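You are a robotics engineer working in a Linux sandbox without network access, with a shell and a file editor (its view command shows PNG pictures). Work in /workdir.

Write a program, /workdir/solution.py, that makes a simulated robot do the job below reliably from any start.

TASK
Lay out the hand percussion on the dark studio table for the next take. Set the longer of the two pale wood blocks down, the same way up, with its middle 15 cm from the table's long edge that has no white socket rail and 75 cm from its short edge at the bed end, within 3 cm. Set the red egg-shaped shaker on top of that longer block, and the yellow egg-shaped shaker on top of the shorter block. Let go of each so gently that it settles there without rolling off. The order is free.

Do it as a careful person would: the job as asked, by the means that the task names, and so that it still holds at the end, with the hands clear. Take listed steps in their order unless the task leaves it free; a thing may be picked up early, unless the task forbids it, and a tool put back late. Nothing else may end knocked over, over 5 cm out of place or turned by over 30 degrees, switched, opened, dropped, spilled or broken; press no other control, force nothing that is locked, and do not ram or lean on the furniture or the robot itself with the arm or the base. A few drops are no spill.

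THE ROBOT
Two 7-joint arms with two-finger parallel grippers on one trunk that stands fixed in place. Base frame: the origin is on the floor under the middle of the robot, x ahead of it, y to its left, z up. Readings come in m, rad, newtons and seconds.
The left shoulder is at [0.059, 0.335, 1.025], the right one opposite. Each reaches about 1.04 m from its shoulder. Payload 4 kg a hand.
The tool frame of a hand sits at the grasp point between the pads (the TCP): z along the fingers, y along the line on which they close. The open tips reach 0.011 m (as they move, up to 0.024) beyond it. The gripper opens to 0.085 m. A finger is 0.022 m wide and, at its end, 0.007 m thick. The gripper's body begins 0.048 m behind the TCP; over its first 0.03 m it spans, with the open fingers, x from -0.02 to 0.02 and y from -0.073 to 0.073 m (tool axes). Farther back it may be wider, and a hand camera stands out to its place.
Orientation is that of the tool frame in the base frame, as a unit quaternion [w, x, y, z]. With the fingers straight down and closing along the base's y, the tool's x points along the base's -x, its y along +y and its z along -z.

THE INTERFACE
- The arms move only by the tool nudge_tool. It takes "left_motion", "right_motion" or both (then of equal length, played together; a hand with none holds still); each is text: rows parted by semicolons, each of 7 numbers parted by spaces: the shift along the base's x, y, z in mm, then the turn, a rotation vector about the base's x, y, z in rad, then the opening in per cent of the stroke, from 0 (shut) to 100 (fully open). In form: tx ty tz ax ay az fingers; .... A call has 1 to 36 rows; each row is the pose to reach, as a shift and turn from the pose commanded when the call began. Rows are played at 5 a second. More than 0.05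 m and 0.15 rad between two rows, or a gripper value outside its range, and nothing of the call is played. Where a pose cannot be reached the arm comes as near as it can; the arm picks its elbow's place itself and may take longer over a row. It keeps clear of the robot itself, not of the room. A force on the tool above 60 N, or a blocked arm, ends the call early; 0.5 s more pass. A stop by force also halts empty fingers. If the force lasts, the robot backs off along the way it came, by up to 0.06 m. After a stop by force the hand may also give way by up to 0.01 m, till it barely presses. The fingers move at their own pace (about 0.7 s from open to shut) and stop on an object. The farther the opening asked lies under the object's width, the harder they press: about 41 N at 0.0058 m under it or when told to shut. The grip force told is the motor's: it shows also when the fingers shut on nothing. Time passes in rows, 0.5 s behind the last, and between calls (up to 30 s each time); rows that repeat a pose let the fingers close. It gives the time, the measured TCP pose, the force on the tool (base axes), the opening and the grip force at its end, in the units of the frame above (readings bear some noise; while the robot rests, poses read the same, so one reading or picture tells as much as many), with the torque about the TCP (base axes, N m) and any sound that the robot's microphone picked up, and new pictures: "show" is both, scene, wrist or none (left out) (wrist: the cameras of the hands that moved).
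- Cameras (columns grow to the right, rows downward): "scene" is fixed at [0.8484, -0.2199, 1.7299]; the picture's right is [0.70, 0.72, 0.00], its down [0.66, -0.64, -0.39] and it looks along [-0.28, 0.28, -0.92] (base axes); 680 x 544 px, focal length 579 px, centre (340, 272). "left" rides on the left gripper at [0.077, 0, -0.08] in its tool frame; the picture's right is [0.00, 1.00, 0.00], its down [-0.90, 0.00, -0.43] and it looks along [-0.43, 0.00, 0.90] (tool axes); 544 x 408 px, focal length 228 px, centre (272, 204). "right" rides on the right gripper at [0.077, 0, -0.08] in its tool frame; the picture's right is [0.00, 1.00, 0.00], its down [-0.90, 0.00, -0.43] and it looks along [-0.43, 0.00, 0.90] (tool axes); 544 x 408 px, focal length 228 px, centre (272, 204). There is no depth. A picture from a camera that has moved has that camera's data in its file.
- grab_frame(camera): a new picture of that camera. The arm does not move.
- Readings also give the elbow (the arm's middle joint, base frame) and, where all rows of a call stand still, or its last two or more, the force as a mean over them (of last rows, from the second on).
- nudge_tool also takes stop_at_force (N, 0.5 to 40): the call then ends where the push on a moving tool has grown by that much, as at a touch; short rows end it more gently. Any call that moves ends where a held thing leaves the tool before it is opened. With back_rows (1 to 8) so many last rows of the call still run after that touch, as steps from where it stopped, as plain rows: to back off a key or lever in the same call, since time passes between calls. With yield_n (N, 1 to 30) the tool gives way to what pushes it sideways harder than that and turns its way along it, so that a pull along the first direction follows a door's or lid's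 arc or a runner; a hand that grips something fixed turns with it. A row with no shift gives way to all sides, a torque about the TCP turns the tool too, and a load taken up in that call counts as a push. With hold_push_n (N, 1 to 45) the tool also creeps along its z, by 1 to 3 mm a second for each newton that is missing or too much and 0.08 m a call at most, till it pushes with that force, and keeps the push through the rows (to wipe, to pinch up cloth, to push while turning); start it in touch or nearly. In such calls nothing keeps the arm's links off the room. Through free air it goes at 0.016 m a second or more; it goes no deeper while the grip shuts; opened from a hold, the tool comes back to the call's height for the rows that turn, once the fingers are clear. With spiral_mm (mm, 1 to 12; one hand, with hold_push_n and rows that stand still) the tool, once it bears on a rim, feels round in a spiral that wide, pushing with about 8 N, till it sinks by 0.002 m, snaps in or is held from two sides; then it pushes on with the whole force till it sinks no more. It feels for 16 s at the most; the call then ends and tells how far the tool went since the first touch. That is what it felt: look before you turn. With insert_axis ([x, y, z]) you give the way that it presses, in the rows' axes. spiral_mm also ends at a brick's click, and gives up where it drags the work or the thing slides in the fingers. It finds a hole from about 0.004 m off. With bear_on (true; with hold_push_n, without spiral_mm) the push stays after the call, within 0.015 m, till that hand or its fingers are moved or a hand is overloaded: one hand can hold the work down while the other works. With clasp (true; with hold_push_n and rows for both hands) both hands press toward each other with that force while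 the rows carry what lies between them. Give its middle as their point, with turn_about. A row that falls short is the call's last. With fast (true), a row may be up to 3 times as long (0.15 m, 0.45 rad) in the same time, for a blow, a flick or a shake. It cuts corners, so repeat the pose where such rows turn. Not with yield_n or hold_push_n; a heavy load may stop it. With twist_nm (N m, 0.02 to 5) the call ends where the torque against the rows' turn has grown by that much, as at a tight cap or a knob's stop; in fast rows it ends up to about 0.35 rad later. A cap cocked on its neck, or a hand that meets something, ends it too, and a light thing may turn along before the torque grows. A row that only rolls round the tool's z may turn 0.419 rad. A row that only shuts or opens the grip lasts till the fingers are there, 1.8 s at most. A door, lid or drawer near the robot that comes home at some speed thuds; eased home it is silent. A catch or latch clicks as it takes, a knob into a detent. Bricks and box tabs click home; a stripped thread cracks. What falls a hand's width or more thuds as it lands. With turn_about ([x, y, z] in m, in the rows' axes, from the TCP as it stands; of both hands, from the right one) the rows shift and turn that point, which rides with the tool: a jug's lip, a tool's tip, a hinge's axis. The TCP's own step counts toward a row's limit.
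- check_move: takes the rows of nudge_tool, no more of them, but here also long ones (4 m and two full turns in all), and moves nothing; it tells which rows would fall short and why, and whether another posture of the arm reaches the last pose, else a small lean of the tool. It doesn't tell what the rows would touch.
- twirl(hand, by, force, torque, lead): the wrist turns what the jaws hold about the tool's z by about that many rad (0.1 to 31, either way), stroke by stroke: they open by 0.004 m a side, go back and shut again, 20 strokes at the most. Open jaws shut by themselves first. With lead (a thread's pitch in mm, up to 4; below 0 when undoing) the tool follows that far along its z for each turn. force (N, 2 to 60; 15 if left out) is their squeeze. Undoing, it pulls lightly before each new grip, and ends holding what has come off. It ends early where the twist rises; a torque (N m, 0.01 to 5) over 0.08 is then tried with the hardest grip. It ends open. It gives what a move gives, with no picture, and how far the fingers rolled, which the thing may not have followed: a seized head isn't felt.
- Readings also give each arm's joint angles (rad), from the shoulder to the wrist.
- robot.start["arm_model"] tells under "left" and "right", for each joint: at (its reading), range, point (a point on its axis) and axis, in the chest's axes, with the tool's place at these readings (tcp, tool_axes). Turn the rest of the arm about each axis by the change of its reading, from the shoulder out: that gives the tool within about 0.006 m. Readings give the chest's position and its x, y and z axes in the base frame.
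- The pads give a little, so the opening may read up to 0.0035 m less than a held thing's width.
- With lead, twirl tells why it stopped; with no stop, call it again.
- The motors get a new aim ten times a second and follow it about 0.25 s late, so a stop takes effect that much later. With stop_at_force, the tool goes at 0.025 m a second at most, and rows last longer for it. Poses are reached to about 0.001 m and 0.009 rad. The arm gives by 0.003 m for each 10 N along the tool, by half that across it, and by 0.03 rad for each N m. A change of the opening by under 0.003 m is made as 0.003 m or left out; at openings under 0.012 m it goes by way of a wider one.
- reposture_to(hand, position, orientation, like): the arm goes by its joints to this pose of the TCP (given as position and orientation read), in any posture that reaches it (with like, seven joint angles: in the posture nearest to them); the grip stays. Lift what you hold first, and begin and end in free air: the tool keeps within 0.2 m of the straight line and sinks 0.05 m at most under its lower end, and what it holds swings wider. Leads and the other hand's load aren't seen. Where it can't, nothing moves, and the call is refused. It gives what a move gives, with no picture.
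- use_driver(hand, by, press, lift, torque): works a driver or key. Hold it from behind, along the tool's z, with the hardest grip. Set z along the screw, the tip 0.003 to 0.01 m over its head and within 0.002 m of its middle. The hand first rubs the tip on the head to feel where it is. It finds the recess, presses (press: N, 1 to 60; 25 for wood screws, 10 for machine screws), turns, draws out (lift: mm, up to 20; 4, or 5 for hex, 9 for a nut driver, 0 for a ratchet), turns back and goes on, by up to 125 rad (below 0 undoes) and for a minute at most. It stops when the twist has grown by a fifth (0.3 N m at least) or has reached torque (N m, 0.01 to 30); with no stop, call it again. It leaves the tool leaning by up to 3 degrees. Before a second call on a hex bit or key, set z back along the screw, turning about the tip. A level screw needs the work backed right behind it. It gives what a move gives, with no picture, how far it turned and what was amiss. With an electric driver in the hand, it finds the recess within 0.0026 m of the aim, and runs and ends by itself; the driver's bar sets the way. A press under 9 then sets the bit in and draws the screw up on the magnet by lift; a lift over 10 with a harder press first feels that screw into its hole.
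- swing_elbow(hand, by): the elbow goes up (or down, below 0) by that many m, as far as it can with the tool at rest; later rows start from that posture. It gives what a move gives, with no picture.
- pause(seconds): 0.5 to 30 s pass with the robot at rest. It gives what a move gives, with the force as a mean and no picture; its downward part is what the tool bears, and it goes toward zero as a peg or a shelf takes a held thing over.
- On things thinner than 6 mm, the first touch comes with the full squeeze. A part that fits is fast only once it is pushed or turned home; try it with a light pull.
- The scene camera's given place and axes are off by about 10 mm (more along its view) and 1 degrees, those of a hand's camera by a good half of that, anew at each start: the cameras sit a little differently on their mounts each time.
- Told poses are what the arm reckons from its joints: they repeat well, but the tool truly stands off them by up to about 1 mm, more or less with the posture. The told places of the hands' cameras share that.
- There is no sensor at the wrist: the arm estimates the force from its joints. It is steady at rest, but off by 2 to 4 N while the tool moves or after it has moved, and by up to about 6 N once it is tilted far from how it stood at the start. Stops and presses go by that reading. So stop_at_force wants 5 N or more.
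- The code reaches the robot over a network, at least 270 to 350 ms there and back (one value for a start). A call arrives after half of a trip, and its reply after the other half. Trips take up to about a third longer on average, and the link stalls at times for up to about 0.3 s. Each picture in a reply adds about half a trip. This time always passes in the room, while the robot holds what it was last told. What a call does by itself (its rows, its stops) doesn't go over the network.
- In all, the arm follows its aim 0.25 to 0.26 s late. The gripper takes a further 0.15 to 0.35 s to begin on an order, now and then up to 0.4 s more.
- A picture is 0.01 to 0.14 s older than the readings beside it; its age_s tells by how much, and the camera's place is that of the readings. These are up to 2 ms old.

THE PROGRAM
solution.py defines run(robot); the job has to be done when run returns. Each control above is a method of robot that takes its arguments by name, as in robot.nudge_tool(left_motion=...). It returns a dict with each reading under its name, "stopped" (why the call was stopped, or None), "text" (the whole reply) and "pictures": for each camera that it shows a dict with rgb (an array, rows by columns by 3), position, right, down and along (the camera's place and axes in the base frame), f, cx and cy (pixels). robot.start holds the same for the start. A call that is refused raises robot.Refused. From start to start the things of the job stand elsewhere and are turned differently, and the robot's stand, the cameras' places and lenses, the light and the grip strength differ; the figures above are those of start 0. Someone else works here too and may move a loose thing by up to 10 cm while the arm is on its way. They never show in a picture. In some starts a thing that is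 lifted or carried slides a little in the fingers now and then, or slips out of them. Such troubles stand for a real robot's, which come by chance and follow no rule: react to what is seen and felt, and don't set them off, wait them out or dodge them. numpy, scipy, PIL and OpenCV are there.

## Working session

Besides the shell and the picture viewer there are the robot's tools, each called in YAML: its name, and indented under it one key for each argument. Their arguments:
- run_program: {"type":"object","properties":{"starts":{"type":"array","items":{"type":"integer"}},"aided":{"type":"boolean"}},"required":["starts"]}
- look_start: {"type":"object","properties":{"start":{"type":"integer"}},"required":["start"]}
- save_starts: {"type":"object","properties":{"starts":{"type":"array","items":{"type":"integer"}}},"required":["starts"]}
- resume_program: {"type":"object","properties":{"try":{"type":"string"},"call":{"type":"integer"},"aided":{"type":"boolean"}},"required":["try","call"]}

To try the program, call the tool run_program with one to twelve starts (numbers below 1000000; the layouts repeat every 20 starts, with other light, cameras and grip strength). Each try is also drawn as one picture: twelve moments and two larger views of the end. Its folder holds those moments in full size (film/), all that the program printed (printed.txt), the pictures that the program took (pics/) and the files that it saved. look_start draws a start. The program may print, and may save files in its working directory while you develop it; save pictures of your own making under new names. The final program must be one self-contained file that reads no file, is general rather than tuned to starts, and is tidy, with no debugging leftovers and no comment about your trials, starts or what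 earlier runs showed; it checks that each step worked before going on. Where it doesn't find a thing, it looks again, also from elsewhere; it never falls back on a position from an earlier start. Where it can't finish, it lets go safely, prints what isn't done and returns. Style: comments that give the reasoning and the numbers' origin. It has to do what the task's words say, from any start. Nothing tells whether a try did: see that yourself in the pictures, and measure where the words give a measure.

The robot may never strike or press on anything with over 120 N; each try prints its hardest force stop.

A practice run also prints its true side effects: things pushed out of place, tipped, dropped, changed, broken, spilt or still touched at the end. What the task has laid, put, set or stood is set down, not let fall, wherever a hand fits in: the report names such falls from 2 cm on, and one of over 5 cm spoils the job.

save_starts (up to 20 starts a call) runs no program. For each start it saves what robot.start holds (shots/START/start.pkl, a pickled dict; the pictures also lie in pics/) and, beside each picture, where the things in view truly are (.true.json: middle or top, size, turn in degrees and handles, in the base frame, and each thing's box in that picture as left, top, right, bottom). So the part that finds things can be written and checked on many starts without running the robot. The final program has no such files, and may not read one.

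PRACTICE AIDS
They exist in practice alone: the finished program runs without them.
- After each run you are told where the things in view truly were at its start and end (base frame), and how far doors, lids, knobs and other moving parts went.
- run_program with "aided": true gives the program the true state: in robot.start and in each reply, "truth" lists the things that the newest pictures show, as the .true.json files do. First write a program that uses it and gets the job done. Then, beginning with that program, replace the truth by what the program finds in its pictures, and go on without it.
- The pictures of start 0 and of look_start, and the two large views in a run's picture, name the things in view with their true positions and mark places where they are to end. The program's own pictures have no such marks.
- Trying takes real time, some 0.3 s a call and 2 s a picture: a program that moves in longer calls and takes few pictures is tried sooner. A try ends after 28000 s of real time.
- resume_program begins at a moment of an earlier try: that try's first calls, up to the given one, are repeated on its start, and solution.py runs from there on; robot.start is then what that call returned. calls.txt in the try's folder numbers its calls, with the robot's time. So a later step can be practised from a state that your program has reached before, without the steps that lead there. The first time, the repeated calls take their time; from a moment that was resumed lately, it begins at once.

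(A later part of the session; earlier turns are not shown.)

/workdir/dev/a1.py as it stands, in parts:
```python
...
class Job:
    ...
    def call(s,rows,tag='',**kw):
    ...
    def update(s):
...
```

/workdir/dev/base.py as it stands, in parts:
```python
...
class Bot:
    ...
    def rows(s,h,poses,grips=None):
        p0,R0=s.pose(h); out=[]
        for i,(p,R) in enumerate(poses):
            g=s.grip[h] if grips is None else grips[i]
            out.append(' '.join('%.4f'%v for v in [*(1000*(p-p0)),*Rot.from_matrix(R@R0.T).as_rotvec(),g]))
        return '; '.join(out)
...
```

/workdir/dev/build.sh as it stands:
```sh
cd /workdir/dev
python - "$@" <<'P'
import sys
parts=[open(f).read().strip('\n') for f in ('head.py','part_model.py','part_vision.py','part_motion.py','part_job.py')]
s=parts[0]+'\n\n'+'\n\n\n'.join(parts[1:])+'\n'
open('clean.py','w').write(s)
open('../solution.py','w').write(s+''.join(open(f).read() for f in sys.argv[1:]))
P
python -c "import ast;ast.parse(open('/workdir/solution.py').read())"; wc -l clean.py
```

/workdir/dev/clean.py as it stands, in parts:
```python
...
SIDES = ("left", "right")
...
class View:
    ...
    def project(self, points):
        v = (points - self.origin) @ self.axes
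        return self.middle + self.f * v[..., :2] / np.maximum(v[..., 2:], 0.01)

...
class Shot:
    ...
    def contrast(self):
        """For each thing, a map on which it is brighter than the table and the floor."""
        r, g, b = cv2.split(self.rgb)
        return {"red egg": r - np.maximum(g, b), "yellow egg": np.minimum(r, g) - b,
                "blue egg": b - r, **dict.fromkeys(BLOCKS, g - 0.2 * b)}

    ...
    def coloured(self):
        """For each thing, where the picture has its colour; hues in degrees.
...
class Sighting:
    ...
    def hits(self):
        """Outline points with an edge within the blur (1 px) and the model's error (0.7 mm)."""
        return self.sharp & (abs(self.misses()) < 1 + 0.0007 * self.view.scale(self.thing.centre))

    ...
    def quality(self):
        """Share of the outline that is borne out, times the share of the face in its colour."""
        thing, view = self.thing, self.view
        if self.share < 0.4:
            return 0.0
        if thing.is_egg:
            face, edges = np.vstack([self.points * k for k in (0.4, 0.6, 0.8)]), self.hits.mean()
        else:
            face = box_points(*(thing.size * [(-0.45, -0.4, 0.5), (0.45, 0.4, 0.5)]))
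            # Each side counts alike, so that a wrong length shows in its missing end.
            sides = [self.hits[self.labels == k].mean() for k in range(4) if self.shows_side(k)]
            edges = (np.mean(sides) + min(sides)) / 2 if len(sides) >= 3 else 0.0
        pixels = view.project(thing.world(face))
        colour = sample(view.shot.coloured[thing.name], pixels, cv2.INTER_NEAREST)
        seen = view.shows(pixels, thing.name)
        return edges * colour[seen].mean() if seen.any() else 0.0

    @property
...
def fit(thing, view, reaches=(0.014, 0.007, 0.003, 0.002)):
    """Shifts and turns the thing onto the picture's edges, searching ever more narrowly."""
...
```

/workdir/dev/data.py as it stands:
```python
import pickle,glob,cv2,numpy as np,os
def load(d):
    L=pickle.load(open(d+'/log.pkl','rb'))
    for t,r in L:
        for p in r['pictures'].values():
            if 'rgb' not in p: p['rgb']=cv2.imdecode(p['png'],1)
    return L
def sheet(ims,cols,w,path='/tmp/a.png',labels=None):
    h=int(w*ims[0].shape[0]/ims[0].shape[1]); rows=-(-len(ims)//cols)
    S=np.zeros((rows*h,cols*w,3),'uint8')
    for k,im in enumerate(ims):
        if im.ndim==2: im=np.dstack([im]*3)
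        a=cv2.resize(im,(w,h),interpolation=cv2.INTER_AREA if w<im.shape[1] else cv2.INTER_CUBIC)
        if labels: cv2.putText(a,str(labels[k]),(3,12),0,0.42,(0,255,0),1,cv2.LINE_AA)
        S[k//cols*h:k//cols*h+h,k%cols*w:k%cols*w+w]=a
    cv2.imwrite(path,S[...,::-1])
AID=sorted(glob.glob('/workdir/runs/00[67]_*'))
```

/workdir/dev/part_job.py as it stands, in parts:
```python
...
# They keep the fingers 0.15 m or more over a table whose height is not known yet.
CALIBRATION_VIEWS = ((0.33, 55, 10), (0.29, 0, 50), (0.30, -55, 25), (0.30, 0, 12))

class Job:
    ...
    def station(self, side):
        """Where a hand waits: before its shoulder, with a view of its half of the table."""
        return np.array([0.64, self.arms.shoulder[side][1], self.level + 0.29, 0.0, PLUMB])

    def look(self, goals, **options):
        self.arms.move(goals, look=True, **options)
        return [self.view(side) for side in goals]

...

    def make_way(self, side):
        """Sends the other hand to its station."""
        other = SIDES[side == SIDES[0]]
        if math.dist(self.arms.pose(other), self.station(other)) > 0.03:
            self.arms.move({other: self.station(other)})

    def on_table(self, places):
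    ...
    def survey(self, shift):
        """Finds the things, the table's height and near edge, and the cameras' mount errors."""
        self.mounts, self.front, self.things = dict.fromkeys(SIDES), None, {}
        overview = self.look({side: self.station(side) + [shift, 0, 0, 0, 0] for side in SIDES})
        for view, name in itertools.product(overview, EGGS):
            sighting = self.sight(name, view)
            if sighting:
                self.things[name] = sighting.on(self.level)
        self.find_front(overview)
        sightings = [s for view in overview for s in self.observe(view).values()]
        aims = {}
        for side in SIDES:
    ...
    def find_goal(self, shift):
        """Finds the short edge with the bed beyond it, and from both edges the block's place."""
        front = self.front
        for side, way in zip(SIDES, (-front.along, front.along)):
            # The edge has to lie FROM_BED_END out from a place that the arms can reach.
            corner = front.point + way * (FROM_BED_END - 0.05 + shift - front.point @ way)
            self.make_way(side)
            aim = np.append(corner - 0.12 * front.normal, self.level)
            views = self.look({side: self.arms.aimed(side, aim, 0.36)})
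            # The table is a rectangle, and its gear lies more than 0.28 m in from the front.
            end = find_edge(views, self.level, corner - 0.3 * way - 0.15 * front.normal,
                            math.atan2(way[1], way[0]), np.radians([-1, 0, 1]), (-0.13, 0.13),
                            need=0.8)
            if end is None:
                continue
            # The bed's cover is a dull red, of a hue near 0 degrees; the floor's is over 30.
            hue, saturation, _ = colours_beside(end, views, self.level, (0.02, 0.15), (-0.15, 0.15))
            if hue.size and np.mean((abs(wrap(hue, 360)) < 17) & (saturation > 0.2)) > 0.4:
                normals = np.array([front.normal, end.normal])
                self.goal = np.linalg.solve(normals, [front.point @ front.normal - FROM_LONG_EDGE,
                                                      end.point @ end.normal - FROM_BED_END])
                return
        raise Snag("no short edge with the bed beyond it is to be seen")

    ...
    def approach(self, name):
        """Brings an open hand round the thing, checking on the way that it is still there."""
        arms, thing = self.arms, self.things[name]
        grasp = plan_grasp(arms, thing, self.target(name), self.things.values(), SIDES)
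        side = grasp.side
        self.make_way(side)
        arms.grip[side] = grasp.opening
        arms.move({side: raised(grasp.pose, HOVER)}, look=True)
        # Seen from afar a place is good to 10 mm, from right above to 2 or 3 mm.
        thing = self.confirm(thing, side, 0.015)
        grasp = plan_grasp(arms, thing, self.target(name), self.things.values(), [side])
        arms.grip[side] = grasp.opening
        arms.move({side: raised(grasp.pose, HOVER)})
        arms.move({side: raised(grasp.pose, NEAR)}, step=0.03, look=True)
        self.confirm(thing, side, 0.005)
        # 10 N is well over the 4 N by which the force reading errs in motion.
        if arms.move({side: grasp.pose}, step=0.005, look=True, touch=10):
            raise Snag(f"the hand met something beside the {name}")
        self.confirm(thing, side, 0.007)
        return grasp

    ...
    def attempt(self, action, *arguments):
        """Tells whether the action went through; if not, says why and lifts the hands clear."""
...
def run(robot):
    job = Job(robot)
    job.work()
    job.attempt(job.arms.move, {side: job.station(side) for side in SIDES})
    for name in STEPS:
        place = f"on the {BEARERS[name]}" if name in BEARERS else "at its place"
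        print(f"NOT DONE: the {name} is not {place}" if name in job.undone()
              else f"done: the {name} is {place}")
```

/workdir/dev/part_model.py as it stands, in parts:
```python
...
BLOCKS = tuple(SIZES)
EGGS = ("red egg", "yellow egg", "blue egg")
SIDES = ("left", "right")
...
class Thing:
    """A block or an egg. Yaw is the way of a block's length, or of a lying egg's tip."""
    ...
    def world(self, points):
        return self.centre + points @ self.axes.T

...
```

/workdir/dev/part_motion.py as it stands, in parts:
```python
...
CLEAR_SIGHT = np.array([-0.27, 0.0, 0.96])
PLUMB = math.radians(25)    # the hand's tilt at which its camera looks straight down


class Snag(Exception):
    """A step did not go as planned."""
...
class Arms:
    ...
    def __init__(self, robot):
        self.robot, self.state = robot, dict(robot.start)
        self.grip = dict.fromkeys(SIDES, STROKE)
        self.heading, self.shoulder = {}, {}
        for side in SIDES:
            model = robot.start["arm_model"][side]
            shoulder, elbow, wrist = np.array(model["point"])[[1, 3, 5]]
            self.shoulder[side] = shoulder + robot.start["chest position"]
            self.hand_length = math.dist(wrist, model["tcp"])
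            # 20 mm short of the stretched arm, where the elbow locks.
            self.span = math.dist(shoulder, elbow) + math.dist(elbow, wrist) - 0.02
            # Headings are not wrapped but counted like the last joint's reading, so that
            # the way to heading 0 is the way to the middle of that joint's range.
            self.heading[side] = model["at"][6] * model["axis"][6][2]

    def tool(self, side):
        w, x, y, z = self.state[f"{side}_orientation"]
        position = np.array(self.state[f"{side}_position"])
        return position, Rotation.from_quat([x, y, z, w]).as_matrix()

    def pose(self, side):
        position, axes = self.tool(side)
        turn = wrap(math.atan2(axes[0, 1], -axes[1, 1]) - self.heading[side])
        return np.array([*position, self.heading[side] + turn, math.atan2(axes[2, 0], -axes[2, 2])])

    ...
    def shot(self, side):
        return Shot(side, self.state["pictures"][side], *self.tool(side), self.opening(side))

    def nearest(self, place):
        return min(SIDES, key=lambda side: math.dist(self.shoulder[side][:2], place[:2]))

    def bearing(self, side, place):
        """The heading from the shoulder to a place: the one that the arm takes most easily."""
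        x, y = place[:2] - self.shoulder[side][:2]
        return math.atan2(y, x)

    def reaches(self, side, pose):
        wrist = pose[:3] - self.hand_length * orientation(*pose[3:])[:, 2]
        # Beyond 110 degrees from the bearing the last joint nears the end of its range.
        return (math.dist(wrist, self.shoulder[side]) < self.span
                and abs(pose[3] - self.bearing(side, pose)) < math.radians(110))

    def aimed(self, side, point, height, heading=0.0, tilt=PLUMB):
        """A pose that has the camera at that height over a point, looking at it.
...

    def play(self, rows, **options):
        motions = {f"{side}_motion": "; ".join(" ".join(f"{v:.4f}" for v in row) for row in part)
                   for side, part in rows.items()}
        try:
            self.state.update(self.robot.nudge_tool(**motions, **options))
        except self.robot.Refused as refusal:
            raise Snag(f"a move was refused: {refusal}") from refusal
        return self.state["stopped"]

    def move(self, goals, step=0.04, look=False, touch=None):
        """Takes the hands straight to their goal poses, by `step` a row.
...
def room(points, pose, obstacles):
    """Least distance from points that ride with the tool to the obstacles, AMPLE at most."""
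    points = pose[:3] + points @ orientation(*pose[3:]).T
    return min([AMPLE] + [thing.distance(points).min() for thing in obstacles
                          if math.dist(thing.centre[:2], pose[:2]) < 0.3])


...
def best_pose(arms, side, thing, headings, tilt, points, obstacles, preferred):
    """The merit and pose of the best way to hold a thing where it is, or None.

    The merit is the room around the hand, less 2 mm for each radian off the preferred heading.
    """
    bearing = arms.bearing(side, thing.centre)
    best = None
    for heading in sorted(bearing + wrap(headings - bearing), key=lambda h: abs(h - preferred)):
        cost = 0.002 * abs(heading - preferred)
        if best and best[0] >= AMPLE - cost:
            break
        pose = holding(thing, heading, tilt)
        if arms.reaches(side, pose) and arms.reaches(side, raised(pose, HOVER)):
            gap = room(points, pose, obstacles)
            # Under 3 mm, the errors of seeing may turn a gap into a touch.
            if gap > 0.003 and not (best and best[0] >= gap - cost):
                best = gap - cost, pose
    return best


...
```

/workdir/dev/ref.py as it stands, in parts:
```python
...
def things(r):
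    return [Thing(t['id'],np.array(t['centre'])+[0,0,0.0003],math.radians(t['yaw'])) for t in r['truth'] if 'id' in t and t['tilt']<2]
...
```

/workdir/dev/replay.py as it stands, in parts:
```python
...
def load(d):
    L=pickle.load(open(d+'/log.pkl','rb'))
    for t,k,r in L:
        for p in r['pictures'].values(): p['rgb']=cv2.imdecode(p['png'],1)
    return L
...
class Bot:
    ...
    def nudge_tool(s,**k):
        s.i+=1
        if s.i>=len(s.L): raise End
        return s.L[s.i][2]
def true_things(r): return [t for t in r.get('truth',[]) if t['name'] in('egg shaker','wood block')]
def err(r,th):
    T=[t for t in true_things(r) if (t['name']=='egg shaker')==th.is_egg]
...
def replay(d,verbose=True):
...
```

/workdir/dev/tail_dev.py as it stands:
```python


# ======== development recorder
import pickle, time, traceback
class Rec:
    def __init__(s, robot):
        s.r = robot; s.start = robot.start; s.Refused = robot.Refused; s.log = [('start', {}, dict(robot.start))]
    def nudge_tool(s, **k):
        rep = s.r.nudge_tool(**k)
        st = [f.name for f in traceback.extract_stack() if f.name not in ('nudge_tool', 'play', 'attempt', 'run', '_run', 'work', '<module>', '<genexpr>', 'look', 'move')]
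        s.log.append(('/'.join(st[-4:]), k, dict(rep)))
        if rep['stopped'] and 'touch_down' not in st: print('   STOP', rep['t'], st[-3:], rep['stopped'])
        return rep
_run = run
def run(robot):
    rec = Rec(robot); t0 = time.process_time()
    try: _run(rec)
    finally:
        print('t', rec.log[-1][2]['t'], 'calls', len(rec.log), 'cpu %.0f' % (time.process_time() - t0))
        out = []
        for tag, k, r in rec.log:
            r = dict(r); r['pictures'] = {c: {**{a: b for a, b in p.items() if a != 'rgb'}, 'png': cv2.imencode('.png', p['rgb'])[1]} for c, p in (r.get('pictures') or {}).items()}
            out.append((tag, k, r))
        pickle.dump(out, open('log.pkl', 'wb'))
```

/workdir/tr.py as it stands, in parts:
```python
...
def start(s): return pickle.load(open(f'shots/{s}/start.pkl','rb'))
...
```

```bash
cd /workdir/dev; cat > /tmp/q.py <<'E'
import sys; sys.path.insert(0,'/workdir/dev')
from replay import *
job,rec,L=replay('/workdir/runs/008_start11',False)
print(L[55][2]['text'][:900]); print(L[55][1]); print(L[54][2]['left_joint angles'],L[55][2]['left_joint angles'])
ims=[]
for tag,v,seen,th,r in rec:
    if r['t'] in(35.5,63.1,147.7,159.0):
        T=[t for t in true_things(r) if t['name']=='egg shaker' and t['centre'][1]>.2][0]; e=Thing('yellow egg',np.array(T['centre'])); s=fit(e,v); c=v.project(e.centre).astype(int)
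        cr=lambda a:cv2.resize(a[c[1]-40:c[1]+40,c[0]-40:c[0]+40],None,fx=5,fy=5,interpolation=cv2.INTER_NEAREST)
        a=cr(v.shot.picture['rgb']); 
        for p,f,k in zip(v.project(s.thing.world(s.points)),s.found,s.hits): cv2.circle(a,tuple(((f-c+40.5)*5).astype(int)),2,(0,255,0) if k else (255,0,255),-1)
        print(r['t'],s.quality,s.hits.mean(),s.sharp.mean(),(s.thing.centre-e.centre)*1000)
        ims+=[a,cr(np.clip(v.shot.contrast['yellow egg'],0,255).astype('uint8')),cr(v.shot.coloured['yellow egg']*255)]
sheet(ims,6,280)
E
python /tmp/q.py
```

```text
the left hand fell short
t: 150.7
left_position: [0.7098, 0.3385, 0.9682]
left_orientation: [-0.064, 0.931, 0.291, 0.209]
left_ft_force: [0.9, 0.9, 1.3]
left_wrist_torque: [-0.13, 0.38, 0.02]
left_opening: 0.0683
left_grasp_force: 0.1
left_joint angles: [0.717, 1.269, 1.876, 1.325, 1.766, -1.492, -3.058]
left_elbow: [0.373, 0.075, 1.1439]
left hand out of reach, approached as far as the arm can: row 6 (row 6: joint 7 at its end (1 is at the shoulder); short by 0.015 m and 0.105 rad)
right_position: [0.6411, -0.334, 1.015]
right_orientation: [-0.002, 0.976, 0.0, 0.218]
right_ft_force: [0.3, -1.6, 1.0]
right_wrist_torque: [0.13, 0.22, 0.09]
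right_opening: 0.0686
right_grasp_force: 0.1
right_joint angles: [0.728, 0.606, 1.223, 1.602, -0.86, 0.993, 0.681]
right_elbow: [0.2489, -0.1752, 1.367]
left joints allow a turn about the tool's z of: [6.283, 0.0]
chest position: [0.0, 0.0001, 1.0248]
chest axes: [[1.0, -0.0001
{'left_motion': '1.1588 -10.2360 14.9462 -0.0004 -0.0001 0.1170 80.0000; 2.3175 -20.4719 29.8923 -0.0004 -0.0003 0.2340 80.0000; 3.4763 -30.7079 44.8385 -0.0004 -0.0004 0.3510 80.0000; 4.6350 -40.9438 59.7847 -0.0003 -0.0006 0.4680 80.0000; 5.7938 -51.1798 74.7308 -0.0002 -0.0007 0.5850 80.0000; 6.9525 -61.4157 89.6770 -0.0002 -0.0009 0.7020 80.0000; 6.9525 -61.4157 89.6770 -0.0002 -0.0009 0.7020 80.0000', 'show': 'wrist'}
[0.454, 0.883, 1.07, 1.546, 1.953, -0.92, -2.189] [0.717, 1.269, 1.876, 1.325, 1.766, -1.492, -3.058]
35.5 0.8333333333333334 1.0 1.0 [-1.4  0.9 -2. ]
63.1 0.6862745098039216 1.0 1.0 [-0.2  0.2 -1.9]
147.7 0.5392156862745098 1.0 1.0 [-0.2  0.3 -3. ]
159.0 0.6568627450980392 1.0 1.0 [-0.4  0.5 -2.4]
```

View /tmp/a.png

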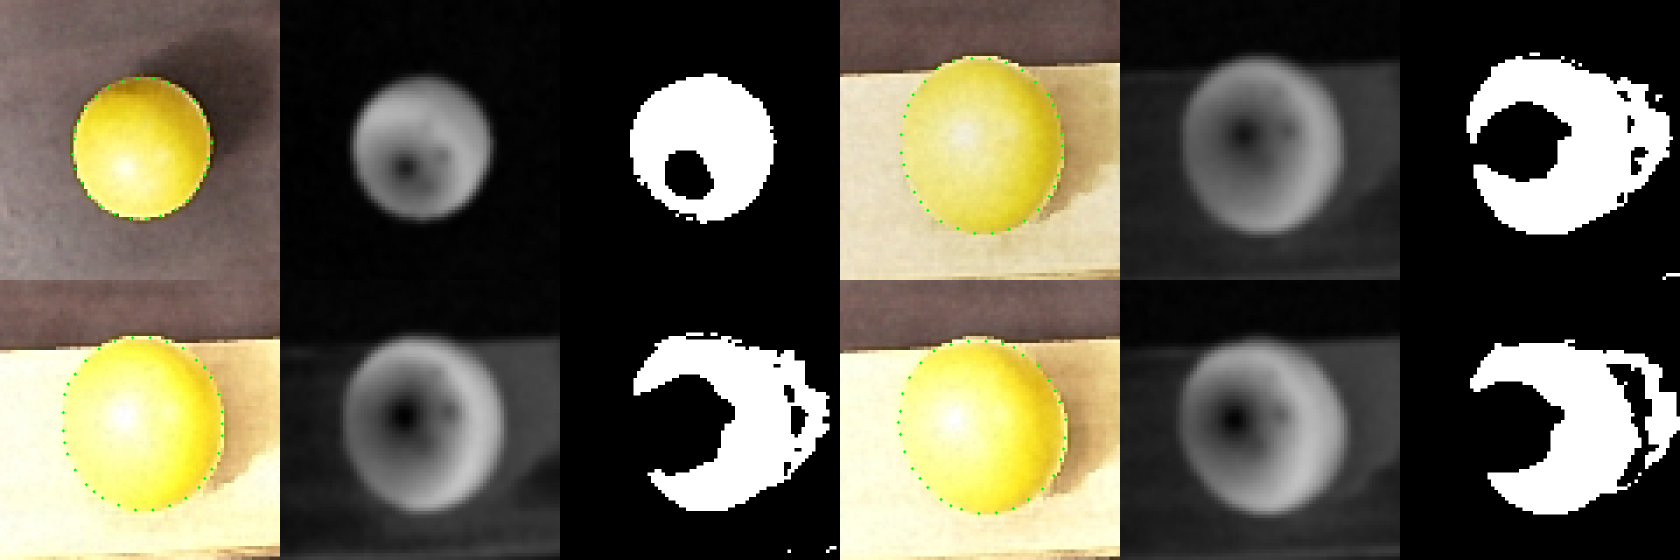

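```bash
cd /workdir/dev; cat > joints.py <<'E'
import pickle,sys,numpy as np
np.set_printoptions(precision=2,suppress=True,linewidth=200)
L=pickle.load(open('/workdir/runs/'+sys.argv[1]+'/log.pkl','rb')); last={}
for h in sys.argv[2:]:
  for i,(tag,k,r) in enumerate(L):
    q=np.array(r[h+'_joint angles'])
    if h not in last or abs(q-last[h]).max()>.15: print(i,tag[-22:],h[0],np.array(r[h+'_position']),q,np.array(r[h+'_elbow'])); last[h]=q
E
python joints.py 008_start11 left right; python joints.py 008_start0 left | tail -12
```

```text
0 start l [0.49 0.23 1.03] [-0.12  0.39 -0.52  1.47  0.2   1.32  2.73] [0.22 0.35 1.41]
1 _main/_run_code/survey l [0.64 0.34 1.03] [ 0.13  0.37  0.21  1.55 -0.14  0.8   0.13] [0.21 0.32 1.42]
2 _main/_run_code/survey l [0.72 0.24 0.98] [ 0.38  0.91  0.52  0.72 -0.25  1.49 -1.01] [0.37 0.21 1.28]
3 _main/_run_code/survey l [0.55 0.26 0.92] [ 0.92  0.48  0.85  2.45  0.27 -0.53 -0.58] [0.19 0.18 1.4 ]
4 _main/_run_code/survey l [0.69 0.33 0.94] [ 0.05  0.74  0.46  1.29  2.35 -1.16 -1.57] [0.35 0.32 1.33]
5 _main/_run_code/survey l [0.69 0.26 0.95] [ 0.53  0.82  0.89  1.19  2.46 -1.19 -2.84] [0.33 0.18 1.31]
7 in/_run_code/find_goal l [0.62 0.7  0.98] [-0.36  0.76  0.72  1.17  2.25 -1.18 -1.98] [0.33 0.44 1.33]
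8 step/transfer/approach l [0.74 0.22 0.88] [ 0.55  0.85  0.74  1.38  2.28 -0.76 -2.54] [0.34 0.17 1.3 ]
11 step/transfer/approach l [0.74 0.22 0.76] [ 0.46  1.01  0.56  1.45  2.1  -0.51 -2.34] [0.38 0.18 1.25]
15 p/transfer/bring/carry l [0.73 0.4  0.82] [ 0.13  0.89  0.56  1.46  2.13 -0.67 -2.05] [0.39 0.29 1.29]
16 p/transfer/bring/carry l [0.78 0.39 0.82] [ 0.14  0.98  0.58  1.25  2.2  -0.75 -2.22] [0.41 0.29 1.25]
21 in/_run_code/step/find l [0.7  0.39 0.89] [ 0.29  0.74  0.71  1.56  2.23 -0.7  -2.33] [0.34 0.26 1.33]
22 sfer/approach/make_way l [0.64 0.34 1.01] [ 0.6   0.5   0.94  1.6   2.51 -0.87 -2.63] [0.23 0.22 1.39]
37 in/_run_code/step/find l [0.67 0.02 0.89] [ 1.12  1.05  1.23  1.33  2.13 -0.97 -3.07] [0.23 0.   1.23]
38 sfer/approach/make_way l [0.64 0.34 1.02] [ 0.75  0.64  1.29  1.6   2.23 -1.04 -2.42] [0.26 0.16 1.36]
53 in/_run_code/step/find l [0.67 0.02 0.89] [ 1.13  1.06  1.24  1.34  2.11 -0.98 -3.05] [ 0.23 -0.    1.23]
54 as_main/_run_code/find l [0.7  0.39 0.89] [ 0.45  0.88  1.07  1.55  1.95 -0.92 -2.19] [0.36 0.19 1.29]
55 as_main/_run_code/find l [0.71 0.34 0.97] [ 0.72  1.27  1.88  1.32  1.77 -1.49 -3.06] [0.37 0.07 1.14]
56 as_main/_run_code/find l [0.67 0.02 0.89] [ 1.15  1.39  1.8   1.33  1.61 -1.41 -2.94] [ 0.24 -0.04  1.09]
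57 in/_run_code/step/find l [0.7  0.39 0.89] [ 0.56  1.28  1.7   1.55  1.49 -1.47 -2.12] [0.41 0.13 1.14]
59 as_main/_run_code/find l [0.67 0.02 0.89] [ 1.15  1.39  1.8   1.33  1.61 -1.4  -2.93] [ 0.24 -0.04  1.1 ]
60 dule_as_main/_run_code l [0.64 0.34 1.02] [ 0.77  1.06  1.87  1.6   1.75 -1.56 -2.2 ] [0.34 0.08 1.23]
0 start r [ 0.5  -0.21  1.04] [-0.29  0.51 -0.91  1.39  0.4   1.43  2.52] [ 0.25 -0.39  1.39]
1 _main/_run_code/survey r [ 0.64 -0.34  1.03] [-0.08  0.38 -0.09  1.54  0.04  0.79 -0.02] [ 0.21 -0.35  1.42]
2 _main/_run_code/survey r [ 0.71 -0.25  0.98] [-0.06  0.85 -0.33  0.83  0.12  1.37  0.8 ] [ 0.37 -0.35  1.3 ]
3 _main/_run_code/survey r [ 0.54 -0.23  0.92] [ 0.52  0.39  0.17  2.4  -0.48 -0.52  0.14] [ 0.2  -0.26  1.41]
4 _main/_run_code/survey r [ 0.68 -0.16  0.94] [ 0.95  1.17  1.48  1.06 -0.85  1.4  -0.86] [ 0.3  -0.02  1.18]
5 _main/_run_code/survey r [ 0.69 -0.23  0.95] [ 0.68  0.91  1.15  1.2  -0.88  1.29  0.36] [ 0.33 -0.13  1.28]
6 ode/find_goal/make_way r [ 0.64 -0.34  1.02] [ 0.73  0.63  1.26  1.6  -0.89  1.03  0.7 ] [ 0.25 -0.17  1.36]
23 step/transfer/approach r [ 0.75 -0.28  0.88] [ 0.46  0.94  0.92  1.34 -1.15  0.96  1.03] [ 0.37 -0.18  1.27]
26 step/transfer/approach r [ 0.75 -0.28  0.75] [ 0.41  1.1   0.78  1.41 -1.35  0.78  1.23] [ 0.41 -0.18  1.21]
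30 p/transfer/bring/carry r [0.7  0.   0.82] [ 0.95  1.08  0.96  1.29 -1.11  0.81  0.52] [ 0.28 -0.03  1.22]
31 p/transfer/bring/carry r [0.75 0.02 0.82] [ 0.86  1.17  0.99  1.04 -1.09  0.93  0.39] [ 0.32 -0.04  1.18]
36 ode/step/find/make_way r [ 0.64 -0.34  1.02] [ 0.73  0.61  1.23  1.6  -0.86  1.    0.68] [ 0.25 -0.17  1.37]
39 step/transfer/approach r [ 0.72 -0.16  0.88] [ 0.77  0.93  1.01  1.42 -1.07  0.85  0.63] [ 0.31 -0.1   1.27]
42 step/transfer/approach r [ 0.72 -0.16  0.76] [ 0.7   1.08  0.83  1.49 -1.29  0.64  0.83] [ 0.35 -0.09  1.22]
46 p/transfer/bring/carry r [0.7  0.01 0.82] [ 1.01  1.13  1.03  1.24 -1.05  0.83  0.23] [ 0.27 -0.01  1.2 ]
47 p/transfer/bring/carry r [0.75 0.02 0.82] [ 0.89  1.2   1.02  0.99 -1.02  0.93  0.13] [ 0.32 -0.03  1.17]
52 ode/step/find/make_way r [ 0.64 -0.33  1.01] [ 0.73  0.61  1.22  1.6  -0.86  0.99  0.68] [ 0.25 -0.17  1.37]
15 p/transfer/bring/carry l [0.68 0.42 0.82] [ 0.13  0.82  0.59  1.66  2.   -0.64 -1.84] [0.37 0.3  1.31]
16 p/transfer/bring/carry l [0.73 0.41 0.82] [ 0.16  0.9   0.63  1.48  2.05 -0.71 -1.99] [0.39 0.28 1.28]
21 in/_run_code/step/find l [0.65 0.41 0.89] [ 0.33  0.67  0.8   1.74  2.12 -0.68 -2.13] [0.31 0.25 1.35]
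22 in/_run_code/step/find l [0.66 0.35 0.98] [ 0.81  1.2   1.87  1.49  1.9  -1.45 -3.06] [0.34 0.05 1.17]
23 sfer/approach/make_way l [0.64 0.34 1.02] [ 0.79  0.96  1.76  1.6   1.85 -1.44 -2.23] [0.32 0.09 1.26]
38 in/_run_code/step/find l [0.67 0.02 0.89] [ 1.17  1.31  1.68  1.32  1.72 -1.31 -2.95] [ 0.23 -0.04  1.13]
39 sfer/approach/make_way l [0.64 0.33 1.02] [ 0.79  0.97  1.76  1.6   1.84 -1.43 -2.23] [0.31 0.09 1.26]
54 in/_run_code/step/find l [0.67 0.02 0.89] [ 1.17  1.31  1.68  1.33  1.72 -1.3  -2.94] [ 0.23 -0.04  1.13]
55 as_main/_run_code/find l [0.65 0.41 0.89] [ 0.59  1.15  1.59  1.74  1.59 -1.35 -1.95] [0.39 0.12 1.19]
56 as_main/_run_code/find l [0.66 0.35 0.98] [ 0.81  1.2   1.86  1.49  1.9  -1.44 -3.06] [0.34 0.05 1.17]
57 as_main/_run_code/find l [0.67 0.02 0.89] [ 1.16  1.34  1.72  1.32  1.69 -1.34 -2.95] [ 0.23 -0.04  1.12]
58 dule_as_main/_run_code l [0.64 0.34 1.02] [ 0.78  0.99  1.79  1.59  1.81 -1.49 -2.21] [0.32 0.09 1.25]
```

```bash
cd /workdir/dev
cat > sub.py <<'E'
def sub(f,*pairs):
    s=open(f).read()
    for a,b in pairs:
        assert s.count(a)>=1,(f,a)
        s=s.replace(a,b)
    open(f,'w').write(s)
E
python - <<'E'
from sub import sub
sub('part_vision.py',('''        return edges * colour[seen].mean() if seen.any() else 0.0
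''','''        # A highlight may bleach half of an egg's face.
        return edges * min(1.0, colour[seen].sum() / (seen.sum() + 1) * (1 + thing.is_egg))
'''))
sub('part_motion.py',
('''PLUMB = math.radians(25)    # the hand's tilt at which its camera looks straight down
''','''PLUMB = math.radians(25)    # the hand's tilt at which its camera looks straight down
# Joint angles of a waiting arm: the elbow up and the four rolling joints at mid-range.
POISED = [0.0, 0.4, 0.0, 1.55, 0.0, 0.8, 0.0]
'''),
('''            self.hand_length = math.dist(wrist, model["tcp"])
            # 20 mm short of the stretched arm, where the elbow locks.
            self.span = math.dist(shoulder, elbow) + math.dist(elbow, wrist) - 0.02
''','''            self.upper_arm, self.forearm = math.dist(shoulder, elbow), math.dist(elbow, wrist)
            self.hand = math.dist(wrist, model["tcp"])
'''),
('''        return min(SIDES, key=lambda side: math.dist(self.shoulder[side][:2], place[:2]))
''','''        """The side whose shoulder and hand together are nearest to a place."""
        return min(SIDES, key=lambda side: math.dist(self.shoulder[side][:2], place[:2])
                   + math.dist(self.tool(side)[0][:2], place[:2]))
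'''),
('''    def reaches(self, side, pose):
        wrist = pose[:3] - self.hand_length * orientation(*pose[3:])[:, 2]
        # Beyond 110 degrees from the bearing the last joint nears the end of its range.
        return (math.dist(wrist, self.shoulder[side]) < self.span
                and abs(pose[3] - self.bearing(side, pose)) < math.radians(110))
''','''    def wrist(self, side, pose):
        """Where the wrist has to be for a pose, from the shoulder."""
        return pose[:3] - self.hand * orientation(*pose[3:])[:, 2] - self.shoulder[side]

    def reaches(self, side, pose):
        """Keeps the arm 20 mm short of stretched and its last joint well off its ends."""
        return (np.linalg.norm(self.wrist(side, pose)) < self.upper_arm + self.forearm - 0.02
                and abs(pose[3] - self.bearing(side, pose)) < math.radians(110))

    def bend(self, side, pose):
        """How far the hand points down from the forearm's line, with the elbow up.

        Near 0 two joints line up, and the wrist has to spin round to follow a small move.
        """
        wrist = self.wrist(side, pose)
        span = np.linalg.norm(wrist)
        at_wrist = math.acos((span ** 2 + self.forearm ** 2 - self.upper_arm ** 2)
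                             / (2 * span * self.forearm))
        lean = pose[4] * math.cos(pose[3] - math.atan2(wrist[1], wrist[0]))
        return math.acos(-wrist[2] / span) - at_wrist - lean
'''),
('''    def play(self, rows, **options):
        motions = {f"{side}_motion": "; ".join(" ".join(f"{v:.4f}" for v in row) for row in part)
                   for side, part in rows.items()}
        try:
            self.state.update(self.robot.nudge_tool(**motions, **options))
        except self.robot.Refused as refusal:
            raise Snag(f"a move was refused: {refusal}") from refusal
        return self.state["stopped"]
''','''    def call(self, control, **arguments):
        try:
            self.state.update(control(**arguments))
        except self.robot.Refused as refusal:
            raise Snag(f"a move was refused: {refusal}") from refusal
        return self.state["stopped"]

    def play(self, rows, **options):
        motions = {f"{side}_motion": "; ".join(" ".join(f"{v:.4f}" for v in row) for row in part)
                   for side, part in rows.items()}
        return self.call(self.robot.nudge_tool, **motions, **options)

    def poise(self, side, pose):
        """Brings the arm back to its waiting posture: from move to move the elbow creeps."""
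        if np.max(abs(np.subtract(self.state[f"{side}_joint angles"], POISED))) > 0.4:
            x, y, z, w = Rotation.from_matrix(orientation(*pose[3:])).as_quat().tolist()
            self.call(self.robot.reposture_to, hand=side, position=pose[:3].tolist(),
                      orientation=[w, x, y, z], like=POISED)
            self.heading[side] = pose[3]
'''),
('''    The merit is the room around the hand, less 2 mm for each radian off the preferred heading.
''','''    The merit is the room around the hand, less 2 mm for each radian off the preferred heading
    and up to 6 mm for a wrist that is nearly straight.
'''),
('''            gap = room(points, pose, obstacles)
''','''            gap = room(points, pose, obstacles)
            cost += np.interp(arms.bend(side, pose), [0.0, 0.3], [0.006, 0.0])
'''))
sub('part_job.py',
('''CALIBRATION_VIEWS = ((0.33, 55, 10), (0.29, 0, 50), (0.30, -55, 25), (0.30, 0, 12))''',
'''CALIBRATION_VIEWS = ((0.30, 60, 42), (0.30, 40, 8), (0.30, -40, 8), (0.30, -60, 42))'''),
('''    def make_way(self, side):
        """Sends the other hand to its station."""
        other = SIDES[side == SIDES[0]]
        if math.dist(self.arms.pose(other), self.station(other)) > 0.03:
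            self.arms.move({other: self.station(other)})
''','''    def stand_by(self, sides=SIDES):
        """Sends these hands to their stations, with the arms in their waiting posture."""
        goals = {side: self.station(side) for side in sides
                 if math.dist(self.arms.pose(side), self.station(side)) > 0.03}
        try:
            if goals:
                self.arms.move(goals)
        finally:
            for side in sides:
                self.arms.poise(side, self.station(side))

    def make_way(self, side):
        self.stand_by([other for other in SIDES if other != side])
'''),
('''        overview = self.look({side: self.station(side) + [shift''','''        overview = self.look({side: self.station(side) + [shift'''),
('''        front = self.front
        for side, way''','''        front = self.front
        self.stand_by()
        for side, way'''),
('''        arms, thing = self.arms, self.things[name]
''','''        arms, thing = self.arms, self.things[name]
        self.stand_by()
'''),
('''        side = grasp.side
        self.make_way(side)
        arms.grip[side]''','''        side = grasp.side
        arms.grip[side]'''),
('''job.attempt(job.arms.move, {side: job.station(side) for side in SIDES})''','''job.attempt(job.stand_by)'''))
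sub('tail_dev.py',('''    def nudge_tool(s, **k):
        rep = s.r.nudge_tool(**k)
''','''    def nudge_tool(s, **k): return s.note(k, s.r.nudge_tool(**k))
    def reposture_to(s, **k): return s.note(k, s.r.reposture_to(**k))
    def pause(s, **k): return s.note(k, s.r.pause(**k))
    def note(s, k, rep):
'''),("'nudge_tool', 'play',","'nudge_tool', 'note', 'call', 'reposture_to', '_run_code', '_run_module_as_main', 'play',"))
sub('replay.py',('''        return s.L[s.i][2]
''','''        return s.L[s.i][2]
    reposture_to=pause=nudge_tool
'''))
E
bash build.sh tail_dev.py; python t_plan.py
cat > /tmp/q.py <<'E'
import sys,types,os; sys.path[:0]=['/workdir/dev','/workdir']; os.chdir('/workdir')
import tr
from clean import *
np.set_printoptions(precision=2,suppress=True,linewidth=200)
job=Job(types.SimpleNamespace(start=tr.start(0))); A=job.arms
for x in (.6,.7,.8,.87):
  for y in (.22,.4):
    P=[job.station('left')]+[A.aimed('left',np.array([x,y,.74]),h,*np.radians(a)) for h,*a in CALIBRATION_VIEWS]+[job.station('left')]
    print(x,y,np.array([min(A.bend('left',p) for p in np.linspace(a,b,10)) for a,b in zip(P,P[1:])]),np.array([p[0] for p in P[1:-1]]),np.array([p[2]-.74 for p in P[1:-1]]),round(A.bend('left',P[0]),2))
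E
python /tmp/q.py
```

```text
1217 clean.py
0 l 0.068 hd  -10-> -10 t25 room 15.0 15.0 lift 60 | r 0.085 hd   20->  20 t20 room 15.0 15.0 lift 70 | r 0.068 hd  -10-> -10 t25 room 15.0 15.0 lift 60 0.2s
1 l 0.068 hd   -0->   0 t25 room 15.0 14.7 lift 60 | r 0.085 hd   20->  20 t25 room 15.0 15.0 lift 70 | r 0.068 hd   10->  10 t25 room 15.0 15.0 lift 60 0.2s
2 l 0.068 hd  -10-> -30 t25 room 15.0 14.3 lift 60 | r 0.085 hd   20->  20 t25 room 15.0 15.0 lift 70 | r 0.068 hd   20->  20 t25 room 15.0 15.0 lift 60 0.2s
3 l 0.068 hd  -10-> -10 t30 room 15.0 15.0 lift 60 | r 0.085 hd   20->  20 t25 room 15.0 15.0 lift 70 | r 0.068 hd   20->  20 t25 room 15.0 15.0 lift 60 0.2s
4 l 0.068 hd  -40-> -40 t25 room 15.0 15.0 lift 60 | r 0.085 hd   20->  20 t15 room 15.0 15.0 lift 70 | r 0.068 hd   40->  40 t25 room 15.0 15.0 lift 60 0.2s
5 l 0.068 hd  -10-> -10 t20 room 15.0 15.0 lift 60 | r 0.085 hd   20->  20 t25 room 15.0 15.0 lift 60 | r 0.068 hd   10->  10 t35 room 15.0 15.0 lift 60 0.2s
6 l 0.068 hd   -0->   0 t20 room 15.0 15.0 lift 60 | r 0.085 hd   20->  20 t20 room 15.0 15.0 lift 70 | r 0.068 hd   20->  20 t25 room 15.0 15.0 lift 60 0.2s
7 l 0.068 hd  -10-> -10 t25 room 15.0 15.0 lift 60 | r 0.085 hd   20->  20 t25 room 15.0 15.0 lift 70 | r 0.068 hd    0->  20 t25 room 15.0 14.3 lift 60 0.2s
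8 l 0.068 hd  -10-> -20 t25 room 15.0 14.7 lift 60 | r 0.085 hd   20->  20 t25 room 15.0 15.0 lift 70 | r 0.068 hd   10->  10 t25 room 15.0 15.0 lift 60 0.2s
9 l 0.068 hd   10->  20 t25 room 15.0 14.4 lift 60 | r 0.085 hd   20->  20 t20 room 15.0 15.0 lift 70 | r 0.068 hd   10->  10 t25 room 15.0 15.0 lift 60 0.2s
10 l 0.068 hd  -10-> -10 t25 room 15.0 15.0 lift 60 | r 0.085 hd   20->  20 t25 room 15.0 15.0 lift 40 | r 0.068 hd  -20->  -0 t25 room 15.0 14.3 lift 60 0.2s
11 l 0.068 hd  -10-> -10 t25 room 15.0 15.0 lift 60 | r 0.085 hd   20->  20 t25 room 15.0 15.0 lift 70 | r 0.068 hd   10->  10 t25 room 15.0 15.0 lift 60 0.2s
12 l 0.068 hd   50->  50 t25 room 15.0 15.0 lift 60 | r 0.085 hd   20->  20 t20 room 15.0 15.0 lift 70 | r 0.068 hd   10->  10 t25 room 15.0 15.0 lift 60 0.2s
13 l 0.068 hd    0->   0 t25 room 15.0 15.0 lift 70 | r 0.085 hd   20->  20 t30 room 15.0 15.0 lift 40 | r 0.068 hd   10->  20 t30 room 15.0 14.7 lift 60 0.2s
14 l 0.068 hd    0->   0 t20 room 15.0 15.0 lift 60 | r 0.085 hd   20->  20 t20 room 15.0 15.0 lift 45 | r 0.068 hd  -40-> -30 t25 room 15.0 14.7 lift 60 0.3s
15 l 0.068 hd   -0->   0 t25 room 15.0 15.0 lift 60 | r 0.085 hd   20->  20 t25 room 15.0 15.0 lift 60 | r 0.068 hd   10->  10 t35 room 15.0 15.0 lift 60 0.2s
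16 l 0.068 hd   10->  10 t20 room 15.0 15.0 lift 60 | r 0.085 hd   20->  20 t15 room 15.0 15.0 lift 70 | r 0.068 hd   10->  10 t20 room 15.0 15.0 lift 60 0.2s
17 l 0.068 hd  -30-> -30 t20 room 15.0 15.0 lift 70 | r 0.085 hd   20->  20 t25 room 15.0 15.0 lift 70 | r 0.068 hd   20->  20 t25 room 15.0 15.0 lift 60 0.3s
18 l 0.056 hd   40->  40 t25 room  5.8 15.0 lift 60 | r 0.085 hd   20->  20 t25 room 15.0 15.0 lift 70 | r 0.068 hd    0->  -0 t25 room 15.0 15.0 lift 60 0.2s
19 l 0.068 hd  -10-> -20 t25 room 15.0 14.7 lift 60 | r 0.085 hd   20->  20 t25 room 15.0 15.0 lift 70 | r 0.068 hd  -10-> -10 t25 room 15.0 15.0 lift 60 0.2s
0.6 0.22 [0.63 1.   0.99 0.65 0.51] [0.52 0.58 0.58 0.52] [0.19 0.21 0.21 0.19] 0.79
0.6 0.4 [0.55 0.73 0.98 0.92 0.61] [0.52 0.58 0.58 0.52] [0.19 0.21 0.21 0.19] 0.79
0.7 0.22 [0.66 1.14 1.18 0.76 0.57] [0.62 0.68 0.68 0.62] [0.19 0.21 0.21 0.19] 0.79
0.7 0.4 [0.59 0.85 1.16 1.05 0.64] [0.62 0.68 0.68 0.62] [0.19 0.21 0.21 0.19] 0.79
0.8 0.22 [0.69 1.28 1.38 0.93 0.62] [0.71 0.74 0.75 0.72] [0.19 0.21 0.21 0.19] 0.79
0.8 0.4 [0.64 1.02 1.41 1.23 0.68] [0.72 0.77 0.75 0.72] [0.19 0.21 0.21 0.19] 0.79
0.87 0.22 [0.69 1.29 1.4  1.08 0.66] [0.72 0.75 0.76 0.79] [0.19 0.21 0.21 0.19] 0.79
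0.87 0.4 [0.67 1.15 1.41 1.27 0.69] [0.79 0.76 0.76 0.75] [0.19 0.21 0.21 0.19] 0.79
```

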